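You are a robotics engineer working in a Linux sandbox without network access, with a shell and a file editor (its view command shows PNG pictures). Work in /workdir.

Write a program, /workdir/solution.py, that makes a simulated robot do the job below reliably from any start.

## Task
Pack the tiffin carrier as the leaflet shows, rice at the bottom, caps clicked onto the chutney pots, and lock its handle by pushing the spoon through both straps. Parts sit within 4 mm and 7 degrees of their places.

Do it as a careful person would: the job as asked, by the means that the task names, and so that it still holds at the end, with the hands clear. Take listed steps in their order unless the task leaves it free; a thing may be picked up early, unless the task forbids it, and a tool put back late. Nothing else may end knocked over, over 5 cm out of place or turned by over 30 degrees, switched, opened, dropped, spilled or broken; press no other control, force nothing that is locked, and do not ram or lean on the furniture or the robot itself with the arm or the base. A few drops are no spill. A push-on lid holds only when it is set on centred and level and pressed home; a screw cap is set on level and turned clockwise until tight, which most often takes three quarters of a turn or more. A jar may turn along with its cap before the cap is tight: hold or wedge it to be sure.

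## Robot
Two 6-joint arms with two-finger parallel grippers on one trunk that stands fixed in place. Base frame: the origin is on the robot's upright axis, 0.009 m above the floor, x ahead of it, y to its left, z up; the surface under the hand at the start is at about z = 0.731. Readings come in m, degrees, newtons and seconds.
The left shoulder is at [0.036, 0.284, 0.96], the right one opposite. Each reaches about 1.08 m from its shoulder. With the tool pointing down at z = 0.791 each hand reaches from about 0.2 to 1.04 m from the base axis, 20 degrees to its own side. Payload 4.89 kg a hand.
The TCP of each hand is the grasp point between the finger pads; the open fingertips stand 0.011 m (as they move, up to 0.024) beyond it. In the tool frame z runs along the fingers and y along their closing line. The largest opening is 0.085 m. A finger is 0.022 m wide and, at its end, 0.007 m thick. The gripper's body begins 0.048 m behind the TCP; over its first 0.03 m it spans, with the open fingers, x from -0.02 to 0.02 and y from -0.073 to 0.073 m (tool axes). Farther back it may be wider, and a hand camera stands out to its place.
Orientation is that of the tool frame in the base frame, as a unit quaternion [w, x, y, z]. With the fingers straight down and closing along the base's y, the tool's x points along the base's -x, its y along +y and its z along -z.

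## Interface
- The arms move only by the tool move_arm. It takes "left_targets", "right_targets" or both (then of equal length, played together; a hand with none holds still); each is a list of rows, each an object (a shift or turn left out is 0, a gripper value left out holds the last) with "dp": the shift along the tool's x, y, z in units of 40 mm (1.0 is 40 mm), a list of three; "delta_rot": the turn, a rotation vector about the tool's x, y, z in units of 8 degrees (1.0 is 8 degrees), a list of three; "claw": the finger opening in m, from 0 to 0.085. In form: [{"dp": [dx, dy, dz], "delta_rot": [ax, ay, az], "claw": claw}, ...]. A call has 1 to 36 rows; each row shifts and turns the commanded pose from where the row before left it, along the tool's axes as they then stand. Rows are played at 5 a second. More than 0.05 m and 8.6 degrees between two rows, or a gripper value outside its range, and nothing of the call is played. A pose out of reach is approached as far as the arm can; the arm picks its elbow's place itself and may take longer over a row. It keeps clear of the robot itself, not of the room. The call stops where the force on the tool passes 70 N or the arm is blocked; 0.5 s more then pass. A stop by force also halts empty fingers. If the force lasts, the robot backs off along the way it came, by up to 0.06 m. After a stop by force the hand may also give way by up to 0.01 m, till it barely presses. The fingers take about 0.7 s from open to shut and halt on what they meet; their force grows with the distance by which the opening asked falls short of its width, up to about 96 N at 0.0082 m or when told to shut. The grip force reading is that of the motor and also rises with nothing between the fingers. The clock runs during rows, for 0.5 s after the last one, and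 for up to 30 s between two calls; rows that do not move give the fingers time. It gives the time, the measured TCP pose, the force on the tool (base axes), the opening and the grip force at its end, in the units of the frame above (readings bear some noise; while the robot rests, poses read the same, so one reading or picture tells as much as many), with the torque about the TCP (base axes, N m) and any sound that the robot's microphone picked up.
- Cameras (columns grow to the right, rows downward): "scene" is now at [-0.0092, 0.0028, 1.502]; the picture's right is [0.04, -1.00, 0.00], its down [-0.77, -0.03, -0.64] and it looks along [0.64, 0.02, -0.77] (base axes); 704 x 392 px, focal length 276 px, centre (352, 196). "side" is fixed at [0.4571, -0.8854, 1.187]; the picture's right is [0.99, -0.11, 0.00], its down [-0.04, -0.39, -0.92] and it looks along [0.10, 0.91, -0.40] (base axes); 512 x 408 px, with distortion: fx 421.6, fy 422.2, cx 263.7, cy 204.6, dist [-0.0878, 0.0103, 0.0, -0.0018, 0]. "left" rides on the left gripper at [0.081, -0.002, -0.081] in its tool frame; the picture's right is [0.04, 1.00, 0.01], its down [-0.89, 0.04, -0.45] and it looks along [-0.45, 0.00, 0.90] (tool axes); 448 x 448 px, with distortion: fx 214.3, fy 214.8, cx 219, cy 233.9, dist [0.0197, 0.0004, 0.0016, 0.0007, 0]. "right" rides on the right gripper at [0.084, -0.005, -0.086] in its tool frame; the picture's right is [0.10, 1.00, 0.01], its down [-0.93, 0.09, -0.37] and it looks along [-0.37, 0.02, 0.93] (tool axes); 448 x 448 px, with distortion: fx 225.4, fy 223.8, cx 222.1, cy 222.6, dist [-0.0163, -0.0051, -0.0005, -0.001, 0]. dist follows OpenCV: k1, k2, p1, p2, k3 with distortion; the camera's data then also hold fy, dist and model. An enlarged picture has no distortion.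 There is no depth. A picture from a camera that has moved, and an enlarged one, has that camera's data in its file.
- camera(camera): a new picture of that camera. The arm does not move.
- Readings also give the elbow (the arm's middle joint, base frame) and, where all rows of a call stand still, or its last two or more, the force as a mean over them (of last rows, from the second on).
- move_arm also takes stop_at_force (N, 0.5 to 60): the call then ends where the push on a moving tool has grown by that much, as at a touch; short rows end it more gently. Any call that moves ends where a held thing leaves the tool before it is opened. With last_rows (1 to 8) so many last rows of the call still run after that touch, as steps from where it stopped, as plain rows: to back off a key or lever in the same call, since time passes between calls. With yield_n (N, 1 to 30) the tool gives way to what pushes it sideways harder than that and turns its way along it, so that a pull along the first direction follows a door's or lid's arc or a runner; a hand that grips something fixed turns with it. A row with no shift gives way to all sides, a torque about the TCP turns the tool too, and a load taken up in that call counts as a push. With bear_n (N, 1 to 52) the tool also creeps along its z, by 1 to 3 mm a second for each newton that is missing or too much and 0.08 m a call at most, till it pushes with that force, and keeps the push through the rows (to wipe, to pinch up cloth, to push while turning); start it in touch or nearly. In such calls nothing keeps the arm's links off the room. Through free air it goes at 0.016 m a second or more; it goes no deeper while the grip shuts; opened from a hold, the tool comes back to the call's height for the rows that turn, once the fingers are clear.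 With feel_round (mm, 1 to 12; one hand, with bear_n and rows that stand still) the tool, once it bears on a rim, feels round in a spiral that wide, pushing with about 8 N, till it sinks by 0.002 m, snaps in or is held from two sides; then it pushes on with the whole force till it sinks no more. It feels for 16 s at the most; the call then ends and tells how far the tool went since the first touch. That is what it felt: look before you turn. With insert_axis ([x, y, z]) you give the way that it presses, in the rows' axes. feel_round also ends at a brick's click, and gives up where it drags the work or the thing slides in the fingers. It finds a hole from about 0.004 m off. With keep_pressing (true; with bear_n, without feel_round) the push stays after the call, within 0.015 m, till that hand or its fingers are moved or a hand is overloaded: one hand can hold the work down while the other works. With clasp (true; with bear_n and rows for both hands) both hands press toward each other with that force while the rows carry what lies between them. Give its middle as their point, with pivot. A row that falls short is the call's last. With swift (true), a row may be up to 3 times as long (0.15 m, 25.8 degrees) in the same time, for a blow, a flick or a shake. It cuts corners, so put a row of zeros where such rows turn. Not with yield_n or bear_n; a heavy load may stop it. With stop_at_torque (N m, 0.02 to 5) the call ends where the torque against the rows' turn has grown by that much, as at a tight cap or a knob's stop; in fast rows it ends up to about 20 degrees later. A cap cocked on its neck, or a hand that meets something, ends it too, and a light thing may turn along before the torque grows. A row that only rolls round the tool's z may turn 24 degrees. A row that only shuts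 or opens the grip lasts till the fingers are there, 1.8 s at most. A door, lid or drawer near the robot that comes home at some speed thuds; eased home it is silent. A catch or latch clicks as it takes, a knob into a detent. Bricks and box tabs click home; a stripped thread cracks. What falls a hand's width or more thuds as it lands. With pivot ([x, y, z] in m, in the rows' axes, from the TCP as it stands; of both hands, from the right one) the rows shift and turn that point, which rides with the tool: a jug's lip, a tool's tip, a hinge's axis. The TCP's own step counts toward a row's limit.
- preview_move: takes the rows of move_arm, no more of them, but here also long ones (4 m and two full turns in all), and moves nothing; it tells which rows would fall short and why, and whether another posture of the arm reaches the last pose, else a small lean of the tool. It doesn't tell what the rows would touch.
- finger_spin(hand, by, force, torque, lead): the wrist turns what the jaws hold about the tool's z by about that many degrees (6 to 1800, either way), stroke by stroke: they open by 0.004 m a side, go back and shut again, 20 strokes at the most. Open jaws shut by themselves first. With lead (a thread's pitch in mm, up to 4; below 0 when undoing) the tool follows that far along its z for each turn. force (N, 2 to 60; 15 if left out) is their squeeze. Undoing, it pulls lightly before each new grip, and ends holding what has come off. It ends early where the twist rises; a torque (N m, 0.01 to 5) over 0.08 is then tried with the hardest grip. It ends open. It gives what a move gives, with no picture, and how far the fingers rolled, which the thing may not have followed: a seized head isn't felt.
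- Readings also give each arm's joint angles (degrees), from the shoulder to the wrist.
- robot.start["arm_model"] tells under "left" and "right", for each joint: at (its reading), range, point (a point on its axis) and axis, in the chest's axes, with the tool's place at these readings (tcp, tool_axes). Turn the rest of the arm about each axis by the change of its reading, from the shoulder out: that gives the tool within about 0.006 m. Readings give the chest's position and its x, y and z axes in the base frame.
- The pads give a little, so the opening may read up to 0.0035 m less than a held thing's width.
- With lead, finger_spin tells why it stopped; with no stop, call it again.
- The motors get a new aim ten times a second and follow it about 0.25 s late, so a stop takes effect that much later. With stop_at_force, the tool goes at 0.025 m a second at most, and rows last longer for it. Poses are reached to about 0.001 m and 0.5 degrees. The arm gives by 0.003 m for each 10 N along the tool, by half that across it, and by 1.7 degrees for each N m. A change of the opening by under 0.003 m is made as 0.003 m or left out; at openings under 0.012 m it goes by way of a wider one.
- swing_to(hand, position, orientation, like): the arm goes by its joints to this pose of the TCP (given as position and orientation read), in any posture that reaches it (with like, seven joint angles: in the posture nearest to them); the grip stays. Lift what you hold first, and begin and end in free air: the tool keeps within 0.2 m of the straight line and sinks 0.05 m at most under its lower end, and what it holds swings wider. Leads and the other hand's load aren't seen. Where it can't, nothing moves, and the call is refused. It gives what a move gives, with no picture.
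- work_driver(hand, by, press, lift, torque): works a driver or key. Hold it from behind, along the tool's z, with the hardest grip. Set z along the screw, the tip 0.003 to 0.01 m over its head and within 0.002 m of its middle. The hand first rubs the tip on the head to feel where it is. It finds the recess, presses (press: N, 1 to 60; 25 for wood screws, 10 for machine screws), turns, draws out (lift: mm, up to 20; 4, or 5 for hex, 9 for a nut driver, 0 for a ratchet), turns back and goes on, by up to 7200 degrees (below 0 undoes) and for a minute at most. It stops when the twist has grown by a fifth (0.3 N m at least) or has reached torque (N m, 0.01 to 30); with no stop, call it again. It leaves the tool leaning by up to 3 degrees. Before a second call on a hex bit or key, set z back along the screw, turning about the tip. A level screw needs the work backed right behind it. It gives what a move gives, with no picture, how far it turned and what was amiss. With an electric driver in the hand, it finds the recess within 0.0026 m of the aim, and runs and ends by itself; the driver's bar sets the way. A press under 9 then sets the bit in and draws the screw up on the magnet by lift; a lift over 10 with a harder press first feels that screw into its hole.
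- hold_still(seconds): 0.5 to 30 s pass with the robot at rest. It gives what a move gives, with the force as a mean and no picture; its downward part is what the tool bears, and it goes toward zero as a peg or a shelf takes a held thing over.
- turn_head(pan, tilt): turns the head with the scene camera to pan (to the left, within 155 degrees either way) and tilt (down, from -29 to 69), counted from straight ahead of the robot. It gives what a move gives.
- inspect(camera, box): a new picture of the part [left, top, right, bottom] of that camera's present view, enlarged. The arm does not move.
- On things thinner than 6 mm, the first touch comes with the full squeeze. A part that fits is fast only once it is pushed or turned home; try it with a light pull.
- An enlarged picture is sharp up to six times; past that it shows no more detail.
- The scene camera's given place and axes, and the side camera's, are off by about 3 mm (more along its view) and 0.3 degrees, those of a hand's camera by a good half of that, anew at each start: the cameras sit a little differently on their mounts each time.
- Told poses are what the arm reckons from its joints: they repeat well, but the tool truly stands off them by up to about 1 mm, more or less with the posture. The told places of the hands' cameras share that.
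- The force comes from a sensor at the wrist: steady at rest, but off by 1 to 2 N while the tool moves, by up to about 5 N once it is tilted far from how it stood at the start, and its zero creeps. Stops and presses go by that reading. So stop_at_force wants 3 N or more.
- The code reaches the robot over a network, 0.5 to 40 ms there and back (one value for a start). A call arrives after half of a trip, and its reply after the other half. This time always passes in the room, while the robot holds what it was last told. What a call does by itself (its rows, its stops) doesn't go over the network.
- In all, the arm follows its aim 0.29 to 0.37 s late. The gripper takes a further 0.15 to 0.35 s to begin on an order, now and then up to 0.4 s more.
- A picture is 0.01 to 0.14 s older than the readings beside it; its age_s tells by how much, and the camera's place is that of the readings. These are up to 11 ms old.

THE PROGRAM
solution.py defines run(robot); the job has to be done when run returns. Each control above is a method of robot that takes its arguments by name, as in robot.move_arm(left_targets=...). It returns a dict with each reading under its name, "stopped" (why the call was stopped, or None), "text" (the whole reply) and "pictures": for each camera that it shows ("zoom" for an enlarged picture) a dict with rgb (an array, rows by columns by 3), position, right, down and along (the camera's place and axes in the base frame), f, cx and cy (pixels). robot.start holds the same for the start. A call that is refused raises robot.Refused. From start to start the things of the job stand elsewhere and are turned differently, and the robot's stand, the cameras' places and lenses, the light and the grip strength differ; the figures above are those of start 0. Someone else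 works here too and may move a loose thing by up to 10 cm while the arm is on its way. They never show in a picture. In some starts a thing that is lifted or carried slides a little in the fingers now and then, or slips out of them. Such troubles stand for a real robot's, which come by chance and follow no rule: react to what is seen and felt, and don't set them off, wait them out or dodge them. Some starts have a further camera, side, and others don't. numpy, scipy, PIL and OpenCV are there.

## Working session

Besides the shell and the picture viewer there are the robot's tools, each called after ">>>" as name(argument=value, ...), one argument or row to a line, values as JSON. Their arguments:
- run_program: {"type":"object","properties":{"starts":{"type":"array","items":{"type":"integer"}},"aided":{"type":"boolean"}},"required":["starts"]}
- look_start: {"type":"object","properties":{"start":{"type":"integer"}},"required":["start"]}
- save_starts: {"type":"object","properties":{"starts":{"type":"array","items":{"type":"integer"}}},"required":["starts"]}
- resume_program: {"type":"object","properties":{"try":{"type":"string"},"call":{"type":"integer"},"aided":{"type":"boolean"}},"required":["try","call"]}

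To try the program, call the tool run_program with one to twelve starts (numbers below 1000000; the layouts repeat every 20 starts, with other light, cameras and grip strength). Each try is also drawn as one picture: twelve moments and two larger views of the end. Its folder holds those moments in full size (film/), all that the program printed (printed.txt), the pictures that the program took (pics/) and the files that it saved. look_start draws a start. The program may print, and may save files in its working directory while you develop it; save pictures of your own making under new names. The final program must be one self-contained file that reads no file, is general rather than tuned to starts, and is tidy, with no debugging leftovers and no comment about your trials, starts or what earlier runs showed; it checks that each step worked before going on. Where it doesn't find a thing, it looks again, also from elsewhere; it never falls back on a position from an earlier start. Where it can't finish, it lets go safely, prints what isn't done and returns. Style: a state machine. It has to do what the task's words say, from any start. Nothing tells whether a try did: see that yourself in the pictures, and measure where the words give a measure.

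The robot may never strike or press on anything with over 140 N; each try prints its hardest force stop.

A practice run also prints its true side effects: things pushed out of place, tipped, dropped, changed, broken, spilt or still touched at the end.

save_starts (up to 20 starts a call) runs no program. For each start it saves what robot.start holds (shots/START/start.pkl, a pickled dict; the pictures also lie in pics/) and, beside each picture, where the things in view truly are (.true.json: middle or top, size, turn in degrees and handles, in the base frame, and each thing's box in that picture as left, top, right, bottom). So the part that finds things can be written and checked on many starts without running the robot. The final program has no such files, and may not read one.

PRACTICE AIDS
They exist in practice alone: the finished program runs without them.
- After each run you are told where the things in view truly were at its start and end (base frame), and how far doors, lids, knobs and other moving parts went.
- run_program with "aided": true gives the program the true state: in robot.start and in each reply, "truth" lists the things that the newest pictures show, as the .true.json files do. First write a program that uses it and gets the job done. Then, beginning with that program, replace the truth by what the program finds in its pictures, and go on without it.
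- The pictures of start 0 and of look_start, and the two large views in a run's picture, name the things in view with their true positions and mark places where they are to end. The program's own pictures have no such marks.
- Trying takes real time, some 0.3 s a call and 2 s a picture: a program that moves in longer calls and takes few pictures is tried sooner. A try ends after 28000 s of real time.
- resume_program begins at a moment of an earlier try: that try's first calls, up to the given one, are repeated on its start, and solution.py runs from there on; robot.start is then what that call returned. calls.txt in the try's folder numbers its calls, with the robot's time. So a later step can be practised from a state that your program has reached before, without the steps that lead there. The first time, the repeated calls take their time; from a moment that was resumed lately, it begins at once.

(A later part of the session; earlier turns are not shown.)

```bash
cd /workdir && cat src/g_*.py
```

```text
# -------------------------------------------------------------------------------------------------------- arms

class Arm:
    """One arm with its gripper and camera. While the other arm helps it to carry, both move as one."""

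    ROW_SHIFT, ROW_TURN, ROWS_A_SECOND, ROWS_A_CALL = 40.0, 8.0, 5, 36
    GIVE = 1.7                              # degrees for each newton metre on the tool
    ROOM_LEFT, ROOM_RIGHT = 535.0, 720.0    # how far the bench runs on beside the carrier
    BERTH = 170.0                           # how far camera and wrist stay from the other, parked hand
    ABREAST = 80.0                          # how far the left wrist stays left of the right one when both carry

    def __init__(self, robot, name):
        self.robot, self.name = robot, name
        self.side = 1 if name == "left" else -1
        self.reading = robot.start
        self.goal = self.pose
        self.row_axes = self.pose.axes
        self.camera = Camera(robot, name, self.pose)

        model = robot.start["arm_model"][name]
        joints, axes = 1000 * np.array(model["point"]), np.array(model["axis"])
        self.shoulder = joints[0] + 1000 * np.array(robot.start["chest position"])
        self.span = sum(np.linalg.norm(np.cross(joints[b] - joints[a], axes[1])) for a, b in ((1, 3), (3, 4)))
        self.wrist_aside = (joints[5] - joints[0]) @ axes[1]
        self.wrist_link = abs((joints[6] - joints[5]) @ axes[5])
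        self.wrist = -UP * abs((1000 * np.array(model["tcp"]) - joints[5]) @ axes[6])
        self.parking = down().moved(self.shoulder + (440, self.wrist_aside, 220))
        self.neighbour = self.parking.p * (1, -1, 1)
        self.board = turn(z=90)
        self.other = None
        self.helpers = {}       # the arm that helps, with its tool's pose in this tool's frame
        self.margin = 0.0       # how much it keeps in hand of its reach and of its room
        self.clicked = False

    # ---- readings

    @property
    def pose(self):
        w, x, y, z = self.reading[self.name + "_orientation"]
        axes = Rotation.from_quat([x, y, z, w]).as_matrix()
        return Pose(1000 * np.array(self.reading[self.name + "_position"]), axes)

    @property
    def opening(self):
        return min(1000 * self.reading[self.name + "_gripper_width"], WIDE_OPEN)

    @property
    def squeeze(self):
        return self.reading[self.name + "_grip_force"]

    @property
    def force(self):
        return np.linalg.norm(self.reading[self.name + "_force"])

    @property
    def touched(self):
        return "force" in str(self.reading["stopped"])

    @property
    def arrived(self):
        """Whether the hands are where they were sent. An arm that is in its own way stops short without a word."""
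        return all(np.linalg.norm(arm.pose.p - arm.goal.p) < 4 for arm in self.team)

    @property
    def mishap(self):
        if "left the tool" in str(self.reading["stopped"]):
            return Trouble("it slipped")
        return Trouble(f"the {self.name} arm did not get where it was sent")

    # ---- reach

    @property
    def team(self):
        return {self: Pose(), **self.helpers}

    def hands(self, tool):
        """Each arm that goes along to a tool pose, with the pose of its own tool."""
        return {arm: tool @ offset for arm, offset in self.team.items()}

    def helped_by(self, helpers):
        """A stand-in for this arm to plan with, which leaves a margin for the load to shift."""
        arm = copy(self)
        arm.helpers, arm.margin = helpers, 12.0
        return arm

    def posture(self, tool):
        """The arm's heading at a tool pose, the tool's turn against that, and where the forearm ends."""
        wrist = tool @ self.wrist - self.shoulder
        heading = np.arctan2(wrist[1], wrist[0]) - np.arcsin(np.clip(self.wrist_aside / np.hypot(*wrist[:2]), -1, 1))
        across = np.array([-np.sin(heading), np.cos(heading), 0])
        joint = wrist - self.wrist_link * unit(np.cross(tool.axes[:, 2], across)) - self.wrist_aside * across
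        return np.degrees(heading), wrap((tool @ turn(y=180)).yaw - np.degrees(heading)), joint

    def yaw(self, tool):
        """The tool's turn about the upright, counted the way round that the wrist turns."""
        return sum(self.posture(tool)[:2])

    def leeway(self, tool):
        """How far a pose lies within the joints' ranges and keeps the arm off itself, its stand and the walls."""
        _, twist, joint = self.posture(tool)
        aside, stretch = (self.board.inverse() @ (self.shoulder + joint))[0], np.linalg.norm(joint)
        return min(2 * (155 - abs(twist)), np.hypot(*joint[:2]) - 130, stretch - 163, self.span - 12 - stretch,
                   self.ROOM_LEFT - aside, self.ROOM_RIGHT + aside, max(joint[0] - 175, joint[2] + 80))

    def reaches(self, tool):
        """Whether a pose is in range and keeps the arms off each other."""
        hands = self.hands(tool).items()
        if self.helpers:
            room = (sum(arm.side * (pose @ arm.wrist)[1] for arm, pose in hands) - self.ABREAST) / 2
        else:
            gaps = tool @ [self.camera.mount.p, self.wrist] - self.neighbour
            room = np.hypot(apart(gaps, 0), np.minimum(gaps[:, 2], 0)).min() - self.BERTH
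        return room > self.margin and all(arm.leeway(pose) > self.margin for arm, pose in hands)

    def strain(self, tool):
        """A cost that grows as the hand leans, above all sideways, where the wrist's axes fall into line."""
        across = turn(z=self.posture(tool)[0]).axes[:, 1]
        sideways = abs(tool.axes[:, 2] @ across)
        wound_up = tool.axes[:, 0] @ unit(np.cross(tool.axes[:, 2], across))
        if tool.axes[2, 2] > 0.2 or sideways > 0.82 or wound_up > 0.75 or self.leeway(tool) < 20:
            return np.inf
        return (1 + tool.axes[2, 2]) ** 2 + sideways ** 4 + 0.1 * wound_up

    def undersides(self, tool):
        """Points a little below the forearm and the wrist's three joints."""
        heading, _, joint = self.posture(tool)
        across = turn(z=heading).axes[:, 1]
        elbow = (joint + unit(np.cross(joint, across)) * np.sqrt(max(self.span ** 2 - joint @ joint, 0))) / 2
        links = np.r_[np.linspace(joint, elbow, 5), joint + np.outer((0.5, 1), self.wrist_aside * across)]
        return np.r_[self.shoulder + links, [tool @ self.wrist]] - 70 * UP

    def lowest(self, tool):
        return min(lowest_point(tool, 10), *self.undersides(tool)[:, 2])

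    def turns_as_one(self, start, end):
        """Whether the wrists of both hands can turn the same way round from one pose to another."""
        return np.ptp([arm.yaw(end @ offset) - arm.yaw(start @ offset) for arm, offset in self.team.items()]) < 180

    def drawn_in(self, pose):
        """The pose, moved level towards the parking place until it is within reach."""
        inward = unit(sum(arm.parking.p - pose.p for arm in self.team) * (1, 1, 0))
        return next(filter(self.reaches, (pose.moved(way * inward) for way in range(0, 200, 10))), pose)

    # ---- moves

    def steps(self, start, end, speed):
        """Poses along a straight line, one a row, turning the way round that the wrist allows."""
        yaws = self.yaw(start), self.yaw(end)
        leans = [(down(yaw).inverse() @ pose).rotation for pose, yaw in zip((start, end), yaws)]
        swing = abs(yaws[1] - yaws[0]) + np.linalg.norm(leans[1] - leans[0])
        count = int(max(np.linalg.norm(end.p - start.p) * self.ROWS_A_SECOND / speed,
                        swing * len(self.team) / self.ROW_TURN)) + 1
        line = np.linspace(np.r_[start.p, leans[0], yaws[0]], np.r_[end.p, leans[1], yaws[1]], count + 1)
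        return [(down(at[6]) @ turn(*at[3:6])).moved(at[:3]) for at in line[1:]]

    def row_to(self, pose, opening):
        """The row that takes the goal to a pose. The robot rounds each row, so the next makes up for that."""
        step = np.round((pose.p - self.goal.p) @ self.row_axes, 1)
        twist = np.round((self.goal.inverse() @ pose).rotation, 2)
        self.goal = self.goal.moved(self.row_axes @ step) @ turn(*twist)
        self.row_axes = self.row_axes @ turn(*twist).axes
        row = {"dp": (step / self.ROW_SHIFT).tolist(), "delta_rot": (twist / self.ROW_TURN).tolist()}
        return row if opening is None else {**row, "claw": float(np.clip(opening, 0, WIDE_OPEN)) / 1000}

    def play(self, *rows, **options):
        """Plays a list of rows, or one for each hand, and tells whether they ran to their end."""
        targets = {arm.name + "_targets": own for arm, own in zip(self.team, cycle(rows))}
        reading = self.robot.move_arm(**targets, **options)
        for arm in self.team:
            arm.reading = reading
        self.clicked |= "snap" in reading["text"].partition("heard:")[2]
        return not reading["stopped"] and "out of reach" not in reading["text"]

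    def catch_up(self, turned=False):
        """Lets the next rows count from where the hands truly are."""
        for arm in self.team:
            if turned:
                arm.row_axes = (turn(*-self.GIVE * np.array(arm.reading[arm.name + "_torque"])) @ arm.pose).axes
            arm.goal = Pose(arm.pose.p, arm.row_axes if turned else arm.goal.axes)

    def try_move(self, *poses, speed=200.0, opening=None, rest=1, **options):
        """Moves through the poses and tells whether the hand got there."""
        path = [self.goal]
        for pose in poses:
            path += self.steps(path[-1], pose, speed)
        path += path[-1:] * rest
        for first in range(1, len(path), self.ROWS_A_CALL):
            rows = [[arm.row_to(pose @ offset, opening) for pose in path[first:first + self.ROWS_A_CALL]]
                    for arm, offset in self.team.items()]
            if not self.play(*rows, **options):
                turning = np.abs([row["delta_rot"] for row in rows[0]]).sum() * self.ROW_TURN > 0.2
                self.catch_up(turning or len(rows) > 1 or not self.touched)
                return False
        return True

    def move(self, *poses, **options):
        """Moves through the poses into free air, and makes sure by the reading that the hand is there."""
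        most = self.force + 7
        for way in (poses, poses[-1:], poses[-1:]):
            if self.force > most or not self.try_move(*way, **options):
                break
            if self.arrived:
                return
            self.catch_up()
        raise self.mishap

    def travel(self, pose, speed=200.0, **options):
        """Moves through free air on a way that stays within reach."""
        self.move(*map(self.drawn_in, self.steps(self.goal, pose, speed)[:-1]), pose, speed=speed, **options)

    def settle(self, pose):
        """Goes to a pose close by, unless something is in the way, making up for what the arm stands off its goal."""
        for arm in self.team:
            arm.goal = arm.pose
        if self.squeeze > 5:    # hands that hold the same thing must stay as they are to each other
            self.helpers = {helper: self.pose.inverse() @ helper.pose for helper in self.helpers}
        if not (self.try_move(pose, speed=24, rest=2, stop_at_force=4) or self.touched):
            raise self.mishap

    def feel(self, pose, force, speed=20.0, near=0.0):
        """Moves until the hand meets something that doesn't give; returns how far short of the pose it is."""
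        short = np.inf
        while not self.try_move(pose, speed=speed, stop_at_force=force):
            before, short = short, np.linalg.norm(pose.p - self.pose.p)
            if not self.touched:
                raise self.mishap
            if short < near or short > before - 0.7:
                return short
        if not self.arrived:
            self.catch_up()
            raise self.mishap
        return 0.0

    def standing_off(self, tool, helping):
        """A helping hand's pose, moved away from this hand's."""
        return helping.moved(70 * unit((helping @ self.wrist - tool @ self.wrist) * (1, 1, 0)))

    def join(self, helper, offset, tool, opening):
        """Brings both hands from their parking places to a pose, first the one on whose side of the bench it is."""
        self.travel(self.parking)
        stations = {self: tool, helper: helper.drawn_in(self.standing_off(tool, tool @ offset))}
        for arm in sorted(stations, key=lambda arm: apart(arm.parking.p, tool.p)):
            arm.travel(stations[arm], opening=opening)
        helper.move(tool @ offset, speed=80)
        self.helpers = {helper: offset}

    def part_ways(self):
        helpers, self.helpers = self.helpers, {}
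        for helper in helpers:
            helper.move(helper.drawn_in(self.standing_off(self.goal, helper.goal)), speed=80)
            helper.travel(helper.parking)

    # ---- fingers and camera

    def claw(self, opening):
        self.play([{"claw": float(np.clip(opening, 0, WIDE_OPEN)) / 1000}, {}, {}])

    def pinches(self, force=0.35):
        """Whether the fingers press on something with a force. A light touch takes several readings to tell."""
        forces = [] if self.reading["stopped"] else [self.squeeze]
        while len(forces) < 3 and sum(forces) < 3 * force:
            self.play([{}])
            forces.append(self.squeeze)
        return sum(forces) >= 3 * force and any(arm.opening > 1.5 for arm in self.team)

    def spans(self, width):
        return all(abs(arm.opening - width) < min(4.5, 0.7 * width) for arm in self.team)

    def view(self, point, radius):
        return self.camera.view(point, radius, self.pose, self.opening)

    def viewpoint(self, point, direction, distance, yaw):
        """The pose whose camera sees a point, clear of the fingers, from a direction."""
        direction = unit(np.array(direction, float))
        lean = turn(*np.degrees(np.arccos(direction[2])) * unit(np.cross(UP, direction)))
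        return (lean @ down(yaw, 8)).moved(point + distance * direction) @ Pose(-self.camera.mount.p)
```

```bash
cd /workdir && cat src/h_*.py
```

```text
# ---------------------------------------------------------------------------------------------------- planning

@dataclass
class Hold:
    """How the parts of a kind are gripped and set down."""
    points: list            # the places between the pads, the best first; the fingers close along their y
    width: float
    squeeze: float          # how much less than the width the fingers are told
    bite: float             # how far the fingertips pass the point
    below: float            # how far below the point a corner of a fingertip may reach
    pitches: tuple          # the leans of the hand that will do, the best first
    near: float = 3.0       # how far short of the seat it may come to rest and count as in
    drop: float = 0.0       # how far above the seat soft food is let go
    play: float = 10.0      # how far the fingers open to let go
    leans: tuple = (0,)     # the leans with which the part may be let go
    rises: tuple = (0, 3)   # how much higher it may be gripped where the fingertips lack room
    dip: float = 0.0        # how far the fingertips feel on for the ground under a flat part

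    @property
    def soft(self):
        return self.drop > 0

    @property
    def beyond(self):
        """How far past the seat the hand feels for it."""
        return 0 if self.soft else 8

    def depth(self, pitch, scale):
        """The bite that a lean leaves."""
        lean = np.radians(abs(pitch))
        return min(self.bite * scale, (self.below * scale - 11 * np.sin(lean)) / np.cos(lean))

    def grip(self, point, pitch, scale):
        return point @ down(0, pitch) @ shift(z=self.depth(pitch, scale) - finger_reach(self.width * scale))

    def grips(self, scale):
        """Each (cost, tool pose in the part's frame)."""
        for rise, (rank, point), pitch in product(self.rises, enumerate(self.points), self.pitches):
            shallow = rise + self.bite * scale - self.depth(pitch, scale)
            cost = 0.15 * shallow + 0.04 * (rank // 2) + 0.004 * abs(pitch - self.pitches[0])
            yield cost, self.grip(point.scaled(scale).raised(rise), pitch, scale)

    def best_grip(self, scale):
        return next(self.grips(scale))[1]

    def opposite_grips(self, grip, scale):
        """Where a second hand, leaning out of the way, can take a tin's rim; in the first hand's frame."""
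        point = turn(z=180) @ grip @ down()
        point = point.raised(TIN_HEIGHT * scale - point.p[2])
        return [grip.inverse() @ self.grip(point @ turn(z=yaw), pitch, scale)
                for yaw, pitch in product((0, 180), (31, -31, 36, -36))]


RIM_POINTS = [turn(z=yaw) @ shift(0, y, TIN_HEIGHT) for yaw in (0, 25, -25) for y in (61.3, -61.3)]
STEM_POINTS = [shift(x, 0, 4) @ turn(z=yaw) for x in (15, 0, -15, -30) for yaw in (0, 180)]
STEM_HOLD = Hold(STEM_POINTS, 8.5, 4, 0, 0, (0,), dip=8)
LADDU_HOLD = Hold([LADDU_MIDDLE], 31.5, 0.25, 9, 13, (0, 10, -10, 20, -20, 30, -30),
                  near=5, drop=1.5, play=2.85, leans=(0, 10, -10))
CAP_HOLD = Hold([shift(z=8.5)], 48.8, 2.5, 6, 6, (0, 8, -8, 16, -16), near=2.7, play=3.5)
HOLDS = {
    RICE_TIN: Hold(RIM_POINTS, 3.5, 10, 13.2, 13.2, (0,), near=8),
    QUARTERED_TIN: Hold(RIM_POINTS, 3.5, 10, 17, 17, (0,), near=2.8),
    GREEN_TIN: Hold(RIM_POINTS, 3.5, 10, 17, 17, (0,), near=2.8),
    IDLI: Hold([shift(z=11.5)], 45.9, 1.5, 10, 10, (0, 12, -12, 22, -22, 32, -32, 42, -42),
               near=5, drop=1.5, play=1.6, leans=(0, 12, -12)),
    POT: Hold([shift(z=21)], 43, 2.2, 8, 9.5, (0, 8, -8, 16, -16), near=4.5, play=3.5),
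    CAP: CAP_HOLD,
    LADDU: LADDU_HOLD,
    LID: Hold([shift(z=16)], 47.3, 6, 4.8, 4.8, (0, 8, -8), near=2.4),
    HANDLE: Hold([shift(10, 0, 48)], 16.8, 9, 9, 20, (45, 55, 35), near=8),
    SPOON: Hold([shift(77.5, 0, 7.3)], 28.6, 29, 9, 14, (52, 46, 40), near=4, rises=(0, 4)),
    TIPPED_LADDU: replace(LADDU_HOLD, points=[shift(z=11.8)], bite=7, below=20, pitches=(50, 62, 74, 30, -45, -60),
                          leans=(0, 10, -10, 20, -20), rises=(0,)),
    UPTURNED_CAP: CAP_HOLD,
    UPTURNED_HANDLE: Hold([shift(z=2)], 24.5, 6, 9, 9, (0,)),
    TOPPLED_HANDLE: Hold([shift(z=18) @ turn(z=yaw) for yaw in (0, 180)], 4.8, 9, 10, 10, (0,)),
    FLAT_SPOON: STEM_HOLD,
    UPTURNED_SPOON: STEM_HOLD,
}


@dataclass
class Step:
    """A line of the leaflet: a part, the earlier step whose part carries it, and its seat on that part."""
    name: str
    kind: Kind
    base: str
    seat: Pose


STEPS = [
    Step("rice tin", RICE_TIN, "frame", shift(z=FRAME_FLOOR)),
    Step("quartered tin", QUARTERED_TIN, "rice tin", shift(z=TIN_PITCH)),
    *(Step(f"idli {n}", IDLI, "quartered tin", turn(z=135 + 90 * n) @ shift(36.5, 0, TIN_FLOOR)) for n in (1, 2, 3, 4)),
    Step("green tin", GREEN_TIN, "quartered tin", shift(z=TIN_PITCH)),
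    *(Step(f"pot {n}", POT, "green tin", shift(0, y, TIN_FLOOR)) for n, y in ((1, -31.5), (2, 31.5))),
    *(Step(f"cap {n}", CAP, f"pot {n}", shift(z=22.2)) for n in (1, 2)),
    *(Step(f"laddu {n}", LADDU, "green tin", shift(x, 0, TIN_FLOOR)) for n, x in ((1, 38.7), (2, -38.7))),
    Step("lid", LID, "green tin", shift(z=TIN_HEIGHT - 3.4)),
    Step("handle", HANDLE, "frame", shift(z=HANDLE_SEAT)),
    Step("spoon", SPOON, "handle", shift(-17, 0, 4.3) @ turn(z=180)),
]


LIFT, OPEN_TO_TAKE, NUDGE_PLAY, SPOON_STROKE = 45 * UP, 10.0, 2.0, 166.0
SURROUNDS = {IDLI: DIVIDER_TOP, LADDU: LINER_TOP}   # what the fingertips have to stay above in the tins


@dataclass
class Visit:
    """A way for the hand to a goal: freely from the top down to the hover, by feel from there on."""
    cost: float
    goal: Pose
    way: np.ndarray         # from the goal to the hover
    rest: Pose = None       # where the part then is
    top: Pose = None
    helpers: dict = None    # the arm that goes along

    @property
    def hover(self):
        return self.goal.moved(self.way)


def cheapest(choices):
    return min((choice for choice in choices if choice and choice.cost < np.inf), key=attrgetter("cost"), default=None)


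def aloft(arm, bench, tool, load=None):
    """The pose raised until hand and load are at the safe height, with room for the load to sag.

    Where the reach is short, that room is given up and the hand leans towards the shoulder.
    """
    load = np.zeros((1, 3)) if load is None else load
    low = min(lowest_point(tool, 10), (tool @ load)[:, 2].min())
    axis = unit(np.cross(UP, arm.shoulder - tool.p))
    for lean, sag in [(0, 8), (0, 4)] + [(lean, lean) for lean in range(0, 16, 3)]:
        dip = np.linalg.norm(load, axis=1).max() * np.sin(np.radians(sag))
        pose = Pose(tool.p, turn(*lean * axis).axes @ tool.axes).raised(max(bench.safe_height + dip - low, 0))
        if arm.reaches(pose):
            break
    return pose


def risk(arm, obstacles, path, opening):
    """A cost that grows as a hand comes near things, and is infinite where it would touch one."""
    gaps = np.min([clearances(obstacles, tool, opening) for pose in path for tool in arm.hands(pose).values()], axis=0)
    return np.inf if gaps.min(initial=20) < 1 else np.exp(-gaps / 4).sum()


def cramped(arm, bench, tool):
    """Whether a hand leans so far that its camera comes near the table, or its wrist near anything."""
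    return any((pose @ hand.camera.mount.p)[2] < bench.table + 30
               or any(point[2] < bench.top(point, 70) for point in hand.undersides(pose))
               for hand, pose in arm.hands(tool).items())


def safest(arm, bench, part, visits, opening, load=None):
    """The visit that costs least once its risk and the wrist's turn are counted in, if any can be made."""
    twist = arm.posture(arm.goal)[1]
    visits = [replace(visit, cost=visit.cost + 0.0004 * abs(arm.posture(visit.goal)[1] - twist), helpers=arm.helpers)
              for visit in visits if arm.reaches(visit.goal) and arm.reaches(visit.hover)]
    obstacles = visits and bench.obstacles(visits[0].goal.p, 350 if arm.helpers else 220, part)
    bounds = [visit.cost + risk(arm, obstacles, [visit.goal], opening) for visit in visits]
    best = None
    for index in np.argsort(bounds):
        if bounds[index] >= (best.cost - 0.01 if best else np.inf):
            break
        visit = visits[index]
        top = aloft(arm, bench, visit.hover, load)
        if arm.reaches(top) and not cramped(arm, bench, visit.goal):
            path = arm.steps(top, visit.hover, 150) + arm.steps(visit.hover, visit.goal, 90)
            best = cheapest([best, replace(visit, cost=visit.cost + risk(arm, obstacles, path, opening), top=top)])
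    return best


def ways_in(bench, kind, seat, goal):
    """The ways from a goal to its hover that suit a kind of part."""
    if not bench.in_carrier(seat.p):
        return [LIFT]
    if kind is SPOON:
        return [seat.axes[:, 0] * SPOON_STROKE * bench.scale]
    if not kind.small:
        return [bench.frame.pose @ (UP * (STRAP_TOP * bench.scale + 8)) - seat.p]
    height = (30 if kind is CAP else 50) * bench.scale
    return [UP * height] + [unit(UP - goal.axes[:, 2]) * height] * (kind is IDLI)


def plan_release(arm, bench, part, seat, grip, kind=None):
    """The safest way to set a part on a seat, given the tool's pose in the part's frame."""
    kind, hold, scale = kind or part.kind, HOLDS[kind or part.kind], bench.scale
    pivot, visits, inside = Pose(3 * UP, grip.axes), [], bench.in_carrier(seat.p)
    floor = scale * (SURROUNDS.get(kind, -np.inf) - TIN_FLOOR) if inside else bench.board.p[2] - seat.p[2]
    for lean in hold.leans:
        leant = pivot @ turn(y=lean) @ pivot.inverse()
        height = max(0.15 * abs(lean) + hold.drop, floor + 2.2 - lowest_point(leant @ grip, hold.width * scale))
        cost = 0.006 * abs(lean) + 0.02 * max(height, 0)
        for yaw in range(0, 360, kind.period if (inside or kind is SPOON) and kind.period else 15):
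            rest = seat.raised(height) @ turn(z=yaw) @ leant
            visits += [Visit(cost, rest @ grip, way, rest) for way in ways_in(bench, kind, seat, rest @ grip)]
    return safest(arm, bench, part, visits, hold.width * scale + hold.play, grip.inverse() @ (scale * kind.solid))


def plan_put_down(arm, bench, part, held):
    """The way to a free spot. If none is clear, the hand stays turned as it is and has to go by feel."""
    spots = bench.free_spots(part)
    for spot in spots:
        if visit := plan_release(arm, bench, part, spot, held.inverse()):
            return visit
    goal = arm.drawn_in(arm.goal.moved(spots[0].p - (arm.goal @ held).p))
    return Visit(0, goal, LIFT, goal @ held, arm.drawn_in(goal.raised(arm.goal.p[2] - goal.p[2])))


MEETING_TURNS = [turn(*lean) @ down(yaw) for angle in (25, 45, 70, 90) for lean in circle(angle, 0, 36)
                 for yaw in range(0, 360, 30)]


def plan_hand_over(arm, bench, part, grip):
    """Where in mid-air the other hand can best take a fallen part from this one, by the grip that its seat needs."""
    kind, scale, other = part.kind.proper, bench.scale, arm.other
    upright, proper_grip = grip.inverse() @ part.kind.lie.scaled(scale), HOLDS[kind].best_grip(scale)
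    giver, opening = gripper_points(HOLDS[part.kind].width * scale + 5), HOLDS[kind].width * scale + OPEN_TO_TAKE
    offsets = [upright @ turn(z=yaw) @ proper_grip for yaw in range(0, 360, kind.period or 15)]
    risks = {offset: risk(other, [giver], [offset, offset @ shift(z=-30)], opening) for offset in offsets}
    place, visits = (arm.parking.p + other.parking.p) / 2 + (110, 0, 0), []
    for offset, meeting in product(sorted(risks, key=risks.get)[:2], MEETING_TURNS):
        tool = meeting.moved(place)
        hands = (arm, tool), (other, tool @ offset)
        if all(hand.side * (pose @ hand.wrist - place)[1] > 60 for hand, pose in hands):
            lowest = min(place[2] - kind.radius * scale, *(hand.lowest(pose) - 30 for hand, pose in hands))
            cost = risks[offset] + 0.03 * sum(hand.strain(pose) for hand, pose in hands)
            visits.append(Visit(cost, tool.raised(bench.safe_height - lowest), LIFT, helpers={other: offset}))
    return cheapest(visits)


def way_to_meeting(arm, tool):
    """The poses on the way to a steep lean: the hand first turns, then leans, then comes forward."""
    back = tool @ shift(z=-90)
    return [down(arm.yaw(tool)).moved(back.p), back]


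def alike(tool, other):
    return np.linalg.norm(tool.p - other.p) < 5 and abs(tool.axes[:, 1] @ other.axes[:, 1]) > 0.94


def plan_take(arm, bench, part, seat, helper=None):
    """The safest way to take a part so that it can then be set on a seat.

    Grasps that failed before cost more, and so do those with one finger lower than the other.
    """
    kind, hold, scale = part.kind, HOLDS[part.kind], bench.scale
    if kind.lie and not plan_release(arm.other, bench, part, seat, HOLDS[kind.proper].best_grip(scale), kind.proper):
        return None
    best, floor, width = None, min(bench.table, bench.solid(part)[:, 2].min()), hold.width * scale
    for cost, grip in hold.grips(scale):
        goals = [part.pose @ turn(z=yaw) @ grip for yaw in range(0, 360, kind.period or 15)]
        visits = [Visit(cost + 0.2 * sum(alike(goal, tried) for tried in part.grasps) + abs(goal.axes[2, 1]) / 2,
                        goal, LIFT) for goal in goals if lowest_point(goal, width) > floor + 1]
        teams = [arm.helped_by({helper: offset}) for offset in hold.opposite_grips(grip, scale)] if helper else [arm]
        for team in teams if not best or cost < best.cost else ():
            take = safest(team, bench, part, visits, width + OPEN_TO_TAKE, grip.inverse() @ (scale * kind.solid))
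            if not take or take is not cheapest([best, take]):
                continue
            release = (plan_hand_over(arm, bench, part, grip) if kind.lie
                       else plan_release(team, bench, part, seat, grip))
            if release and team.turns_as_one(take.goal, release.goal):
                best = cheapest([best, replace(take, cost=take.cost + release.cost)])
    return best


def plan_nudge(arm, bench, idli, seat):
    """The safest way to bring the fingertips down beside an idli, just above the dividers and in line with its seat."""
    opening, visits = HOLDS[IDLI].width * bench.scale + 2 * NUDGE_PLAY, []
    floor = seat.p[2] + bench.scale * (DIVIDER_TOP - TIN_FLOOR) + 2.2
    for yaw, pitch in product(range(0, 360, 15), (0, 12, -12)):
        tool = Pose(idli.pose.p, seat.axes) @ down(yaw, pitch) @ shift(z=-finger_reach(opening))
        tool = tool.raised(floor - lowest_point(tool, opening))
        miss = np.cross(tool.axes[:, 1], seat.p - idli.pose.p)[2]
        visits += [Visit(0.08 * miss ** 2, tool, way) for way in ways_in(bench, IDLI, seat, tool)]
    return safest(arm, bench, idli, visits, opening)


def plan_press(arm, bench, cap):
    """The safest way to bring the shut fingertips, or their lower edge if the hand leans, onto a cap's middle."""
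    top = cap.pose.levelled().raised(11 * bench.scale)
    tips = {pitch: shift(11 * np.sign(pitch), 0, -finger_reach(0)) for pitch in (0, 10, -10)}
    visits = [Visit(0.02 * abs(pitch), top @ down(yaw, pitch) @ tips[pitch], 20 * UP)
              for yaw, pitch in product(range(0, 360, 15), tips)]
    return safest(arm, bench, cap, visits, 0)


SWINGS = sorted(range(-165, 181, 15), key=abs)


def vantages(arm, bench, point, directions, distance=300, yaw=None):
    """Poses from which an arm's camera sees a point, leaning the directions towards the arm as far as need be."""
    inward = unit((arm.parking.p - point) * (1, 1, 0))
    leaflets = [bench.solid(part) for part in bench.parts if part.kind is LEAFLET]
    yaw = arm.yaw(arm.goal) if yaw is None else yaw

    def free(pose):
        return (arm.reaches(pose) and lowest_point(pose, 10) > bench.safe_height
                and clearances(leaflets, pose, WIDE_OPEN).min(initial=20) >= 20)

    for lean in np.arange(0, 1.5, 0.15):
        poses, last = [], yaw
        for direction in np.array(directions):
            pose = next(filter(free, (arm.viewpoint(point, direction + lean * inward, distance + further, last + change)
                                      for further in (0, 40, 90) for change in SWINGS)), None)
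            if not pose:
                break
            poses, last = poses + [pose], arm.yaw(pose)
        else:
            return poses
    raise Trouble(f"the {arm.name} camera can't get a view of that place")
```

```bash
cd /workdir && sed -n 1,330p src/i_*.py
```

```text
# ----------------------------------------------------------------------------------------------------- the job

class State(Enum):
    SURVEY = auto()
    CALIBRATE = auto()
    CHOOSE = auto()
    SEARCH = auto()
    LOOK = auto()
    PLAN = auto()
    TAKE = auto()
    HAND_OVER = auto()
    AIM = auto()
    PLACE = auto()
    THREAD = auto()
    SET_ASIDE = auto()
    NUDGE = auto()
    PRESS = auto()
    CHECK = auto()
    RECOVER = auto()
    FINISH = auto()


class Grip(Enum):
    GOOD = auto()
    POOR = "it has shifted in the fingers"
    LOST = "it slipped out of the fingers"


SURFACE_GUESS = 740.0
TROUBLES_A_STEP = 12
DODGES = np.r_[circle(0, 0, 1), circle(1.5, 0, 4), circle(2.8, 0, 8)]   # where to try next when a part catches
SPOON_LEGS = (138, 3.5), (24, 20), (0, 3.5)     # how far the spoon has yet to go after each push, and its speed
CALIBRATION_VIEWS = [((0, 0, 1), 270, 0), ((-0.5, 0, 1), 290, 0), ((0, -0.5, 1), 300, -90), ((0.35, 0, 1), 290, -45),
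                     ((0, 0.5, 1), 300, 0), ((-0.2, 0, 1), 280, 90), ((0, 0, 1), 430, 45)]


class Packer:
    """The state machine. Each state is the method of its name, which returns the next state or raises Trouble."""

    def __init__(self, robot):
        self.robot = robot
        self.head = Camera(robot, "scene")
        self.arms = [Arm(robot, "left"), Arm(robot, "right")]
        self.arms[1].other, self.arms[0].other = self.arms
        self.bench = None
        self.packed = {}        # the parts in place, by the name of their step
        self.troubles = 0       # in the present step
        self.part = None        # the part at work,
        self.seat = None        # where it is going,
        self.visit = None       # how the hand gets to it or to its seat,
        self.held = None        # and its pose in the tool frame while it is gripped
        self.way_out = []       # the poses that lead the hand back to the safe height

    def run(self, state=State.SURVEY):
        while state:
            try:
                state = getattr(self, state.name.lower())()
            except (Trouble, self.robot.Refused) as trouble:
                print(f"{self.step.name if self.step else 'end'}: {trouble}")
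                self.troubles += 1
                if state is State.FINISH:
                    break
                state = State.RECOVER if self.troubles < TROUBLES_A_STEP else State.FINISH
        undone = [step.name for step in STEPS if step.name not in self.packed]
        print("Not done: " + ", ".join(undone) if undone else "The tiffin carrier is packed and locked.")

    # ---- states

    def survey(self):
        """Finds the frame, the leaflet and the loose parts roughly, from afar."""
        for arm in self.arms:
            arm.move(arm.parking)
        for eye, y in product([self.head] + self.arms, (0, 250, -250)):
            sights = [(eye.view(middle, 180), middle, (170, 200)) for middle in lattice((520, 800), y, SURFACE_GUESS)]
            frame = best_of(find for sight, scale in product(sights, span(0.9, 1.16, 0.02))
                            for find in recognise(FRAME, *sight, scale))
            if frame:
                break
        else:
            raise Trouble("the frame is nowhere to be seen")
        self.bench = bench = Bench(frame.pose, frame.scale)
        behind = bench.board @ (0, -170, 0)
        leaflet = best_of(recognise(LEAFLET, self.head.view(behind, 230), behind, (100, 170), 1.0))
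        bench.parts.append(Part(LEAFLET, leaflet.pose if leaflet else Pose(behind), loose=False))
        self.move_in()
        bench.notice(self.head_sights())
        return State.CALIBRATE

    def calibrate(self):
        """Learns how each hand's camera sits, and the size of the parts, from views round a tin."""
        bench, rounds, frame_views = self.bench, [], []
        for arm in self.arms:
            self.use(arm)
            tins = [part for part in bench.loose() if part.kind in TINS]
            if not tins:
                raise Trouble("no tin is to be seen")
            tin = min(tins, key=lambda part: apart(part.pose.p, arm.shoulder))
            views = [self.views(self.middle(tin), 95, [direction], distance, yaw)[0]
                     for direction, distance, yaw in CALIBRATION_VIEWS]
            found = measure_size(views, tin.pose, bench.scale)
            if found.quality < 0.5:
                raise Trouble(f"the views of the {arm.name} camera don't agree")
            bench.anchor(Pose((*bench.board.p[:2], found.pose.p[2]), bench.board.axes), found.scale)
            rounds.append((arm, views, found))
        sizes, weights = zip(*((found.scale, (1.02 - found.quality) ** -2) for _, _, found in rounds))
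        bench.anchor(bench.board, np.average(sizes, weights=weights))
        for arm, views, found in reversed(rounds):
            arm.camera.correction = arm.camera.correction @ fit_mount(views, found.pose, bench.scale).correction
            self.use(arm)
            frame_views += self.stereo(Part(FRAME, bench.board.raised(60)), 130)
        found = measure(FRAME, frame_views, bench.board, bench.scale, 30)
        if found.quality < 0.4:
            raise Trouble("the frame isn't where it seemed to be")
        bench.anchor(found.pose, bench.scale)
        self.move_in()
        self.packed["frame"] = bench.frame
        return State.CHOOSE

    def choose(self):
        if not self.step:
            return State.FINISH
        parts = self.bench.loose(self.step.kind)
        if not parts:
            return State.SEARCH
        self.part = min(parts, key=lambda part: (not self.bench.in_carrier(part.pose.p), part.tries))
        self.part.tries += 1
        return State.LOOK

    def search(self):
        """Looks for a missing part from afar, then from close by: all over the bench, and on top of other parts."""
        bench, kind = self.bench, self.step.kind
        self.travel(self.arm.parking)
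        bench.notice(self.head_sights())
        for sight in self.sweep(bench.board @ lattice((400, 150, -150, -400), (-150, 30, 210), 0), (140, 170)):
            bench.notice([sight])
            if kind is HANDLE:
                bench.notice_stray(TOPPLED_HANDLE, sight)
        tops = [part.pose.p + 10 * UP for part in bench.loose() if part.kind in TIERS and kind is not IDLI]
        for sight in self.sweep([np.r_[bench.board.p[:2], self.true_seat().p[2] + 5], *tops], (70, 90)):
            bench.notice_stray(kind, sight)
        if not bench.loose(kind):
            raise Trouble("it is nowhere to be seen")
        return State.CHOOSE

    def look(self):
        """Measures the part and its neighbours."""
        bench, part = self.bench, self.part
        self.use(self.arms[bool(bench.aside(part.pose.p) < 0) or part.kind is SPOON])
        if part.kind.small and bench.in_carrier(part.pose.p):
            self.look_into_carrier()
        views = self.stereo(part, part.kind.radius / 2 + 100)
        bench.notice([(view, np.r_[part.pose.p[:2], bench.board.p[2]], (120, 120)) for view in views])
        if part not in bench.parts:
            close_by = (other for other in bench.loose(part.kind.proper) if apart(other.pose.p, part.pose.p) < 80)
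            self.part = part = next(close_by, part)
        for other in bench.loose():
            if apart(other.pose.p, part.pose.p) < other.kind.radius / 2 + part.kind.radius / 2 + 85:
                if bench.in_carrier(other.pose.p):
                    guess = other.pose.raised(self.true_seat().p[2] - other.pose.p[2])
                    found = measure(other.kind.on_any_ground, views, guess, bench.scale, seated=True)
                else:
                    found = measure(other.kind, views, other.pose, bench.scale)
                likely = other is part or abs(found.pose.p[2] - other.pose.p[2]) < 16
                likely = likely and bench.vacant(found.pose.p, other) and not mistaken(other.kind, views, found)
                if found.quality > 0.45 and likely:
                    other.pose = found.pose
                elif other is part:
                    bench.parts.remove(part)
        if part not in bench.parts:
            raise Trouble("it isn't where it was last seen")
        part.kind = as_it_lies(part.kind, views, part.pose, bench)
        return self.accept() if self.sits_right() and not part.kind.lie else State.PLAN

    def plan(self):
        """Chooses hand and grip, or both hands for a tin. What no grip gets to its seat goes to a free spot first."""
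        bench, part = self.bench, self.part
        if part.kind is IDLI and part.pose.tilt < 7 and np.linalg.norm(part.pose.p - self.true_seat().p) < 8:
            return State.NUDGE
        pairs = [self.arms, self.arms[::-1]] if part.kind in TINS else []
        singles = [(arm, None) for arm in self.arms if arm.side * bench.aside(part.pose.p) > -200]
        seats = [self.true_seat()] * (part.kind is not TIPPED_LADDU) + bench.free_spots(part)
        for self.seat, teams in product(seats, (pairs, singles)):
            visits = {arm: visit for arm, helper in teams if (visit := plan_take(arm, bench, part, self.seat, helper))}
            if visits:
                self.use(min(visits, key=lambda arm: visits[arm].cost + 0.15 * (arm is not self.arm)))
                self.visit = visits[self.arm]
                return State.TAKE
        raise Trouble("no hand can get at it")

    def take(self):
        arm, part, hold, scale = self.arm, self.part, HOLDS[self.part.kind], self.bench.scale
        grip = part.pose.inverse() @ self.visit.goal
        part.grasps += (self.visit.goal,)
        opening = hold.width * scale + OPEN_TO_TAKE
        for helper, offset in self.visit.helpers.items():
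            arm.join(helper, offset, self.visit.top, opening)
        self.approach(self.visit, opening)
        view = arm.view(self.middle(part), part.kind.radius * scale + 15)
        found = fit(part.kind, [view], part.pose, scale, (1, 1, 1, 0, 0, 0.5 * bool(part.kind.period)))
        if found.quality < 0.4:
            raise Trouble("it has moved")
        part.pose = found.pose
        if part.kind is SPOON:
            self.bench.rests = self.bench.rests or part.pose
        goal = part.pose @ grip
        arm.settle(goal.moved(0.7 * LIFT))
        if arm.feel(goal.raised(-hold.dip), 4, speed=12, near=3 + hold.dip) > 3 + hold.dip:
            raise Trouble("the fingers met something")
        self.close_on(arm, hold)
        error = arm.pose.inverse() @ goal
        self.held = turn(y=error.rotation[1]).moved(error.p * (1, 0, 1)) @ grip.inverse()
        if part.kind is SPOON and part.pose.p[2] > self.bench.board.p[2] + TIN_HEIGHT:
            self.way_out = [pose.moved(part.pose.axes[:, 0] * SPOON_STROKE * scale) for pose in (goal, self.way_out[1])]
        if arm.feel(self.way_out[0], 9 if part.kind in TINS else 5, speed=25):
            self.let_go(OPEN_TO_TAKE)
            self.way_out = [aloft(arm, self.bench, arm.goal)]
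            raise Trouble("it doesn't come free")
        self.way_out.pop(0)
        self.measure_load()
        self.withdraw()
        if part.kind.lie:
            return State.HAND_OVER
        return State.AIM if self.bench.in_carrier(self.seat.p) else State.SET_ASIDE

    def hand_over(self):
        """Passes a part that was picked up as it had fallen to the other hand, which takes it the right way up."""
        giver, taker, part, scale = self.arm, self.arm.other, self.part, self.bench.scale
        visit, hold = plan_hand_over(giver, self.bench, part, self.held.inverse()), HOLDS[part.kind.proper]
        if not visit:
            return State.SET_ASIDE
        grip = self.held.inverse() @ visit.helpers[taker]
        ways = {giver: way_to_meeting(giver, visit.goal), taker: way_to_meeting(taker, visit.goal @ self.held @ grip)}
        giver.move(ways[giver][0], speed=100)
        self.way_out = ways[giver][::-1]
        giver.move(*ways[giver], visit.goal, speed=100, rest=2)
        self.measure_load()
        taker.move(ways[taker][0], opening=hold.width * scale + OPEN_TO_TAKE)
        try:
            goal = giver.pose @ self.held @ grip
            taker.move(*ways[taker], rest=2)
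            taker.settle(goal @ shift(z=-35))
            if taker.feel(goal, 4, speed=12, near=3) > 3:
                raise Trouble("the other hand's fingers met something")
            self.close_on(taker, hold)
            held = taker.pose.inverse() @ giver.pose @ self.held @ part.kind.lie.scaled(scale)
            self.let_go(5)
            self.arm, self.held, part.kind, self.way_out = taker, held, part.kind.proper, ways[taker][::-1]
        finally:
            idle = self.arm.other
            idle.move(*ways[idle][::-1], speed=60)
            idle.travel(idle.parking)
        self.withdraw()
        self.measure_load()
        return State.AIM

    def aim(self):
        """Measures the seat and plans the way into it.

        A lid that fell on the carrier's edge would roll away, so at first it goes straight to its seat as last seen.
        """
        if self.find_way_in() and (self.part.kind is not LID or self.troubles > 3):
            self.measure_seat()
            self.find_way_in()
        if not self.visit:
            return State.SET_ASIDE
        return State.THREAD if self.part.kind is SPOON else State.PLACE

    def place(self):
        arm, hold = self.arm, HOLDS[self.part.kind]
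        self.approach(self.visit)
        arm.settle(self.visit.hover)
        self.land(self.visit, hold)
        self.part.pose = self.visit.rest.levelled()
        self.let_go(hold.play)
        self.withdraw()
        return State.CHECK

    def thread(self):
        """Pushes the spoon through one strap after the other, lined up before each with the head's camera."""
        self.approach(self.visit)
        misses = 0
        for stop, speed in SPOON_LEGS:
            while not self.push_spoon(stop, speed, DODGES[misses % len(DODGES)] / 2.7):
                misses += 1
                if misses == 2 * len(DODGES):
                    raise Trouble("it doesn't go through the straps")
        self.part.pose = self.seat
        self.let_go(HOLDS[SPOON].play)
        self.withdraw()
        return State.CHECK

    def set_aside(self):
        self.put_down()
        raise Trouble("it was set aside for a better grip")

    def check(self):
        """Looks whether the part sits where the leaflet has it."""
        part, scale = self.part, self.bench.scale
        views = self.look_into_carrier() if part.kind.small else self.close_ups(part)
        if part.kind is SPOON:
            self.remeasure(self.packed["handle"], views)
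        found = measure(part.kind.on_any_ground, views, self.true_seat(), scale, 12, twist=6, seated=True)
        if found.quality < 0.4 or mistaken(part.kind, views, found):
            raise Trouble("it isn't to be seen in its place")
        part.pose = found.pose
        if not self.sits_right():
            raise Trouble("it doesn't sit right")
        return self.accept()

    def nudge(self):
        """Brings the open fingers down round an idli that has bounced off its seat, and pushes it back with one pad."""
        part, seat = self.part, self.true_seat()
        arm, visit = self.hand_for(partial(plan_nudge, seat=seat))
        self.approach(visit, HOLDS[IDLI].width * self.bench.scale + 2 * NUDGE_PLAY)
        arm.settle(visit.hover)
        if arm.feel(visit.goal, 3, speed=7, near=1) > 1:
            raise Trouble("the fingers met something")
        push = visit.goal.axes[:, 1] * (visit.goal.axes[:, 1] @ (seat.p - part.pose.p))
        slack = NUDGE_PLAY + 1.7    # the pad meets the idli above its widest
        arm.feel(visit.goal.moved(push + slack * unit(push)), 3, speed=5)
        arm.move(visit.goal.moved(push), speed=10)
        self.way_out[0] = visit.hover.moved(push)
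        self.withdraw()
        return State.CHECK

    def press(self):
        """Presses a cap with the fingertips, harder and harder, until it clicks."""
```

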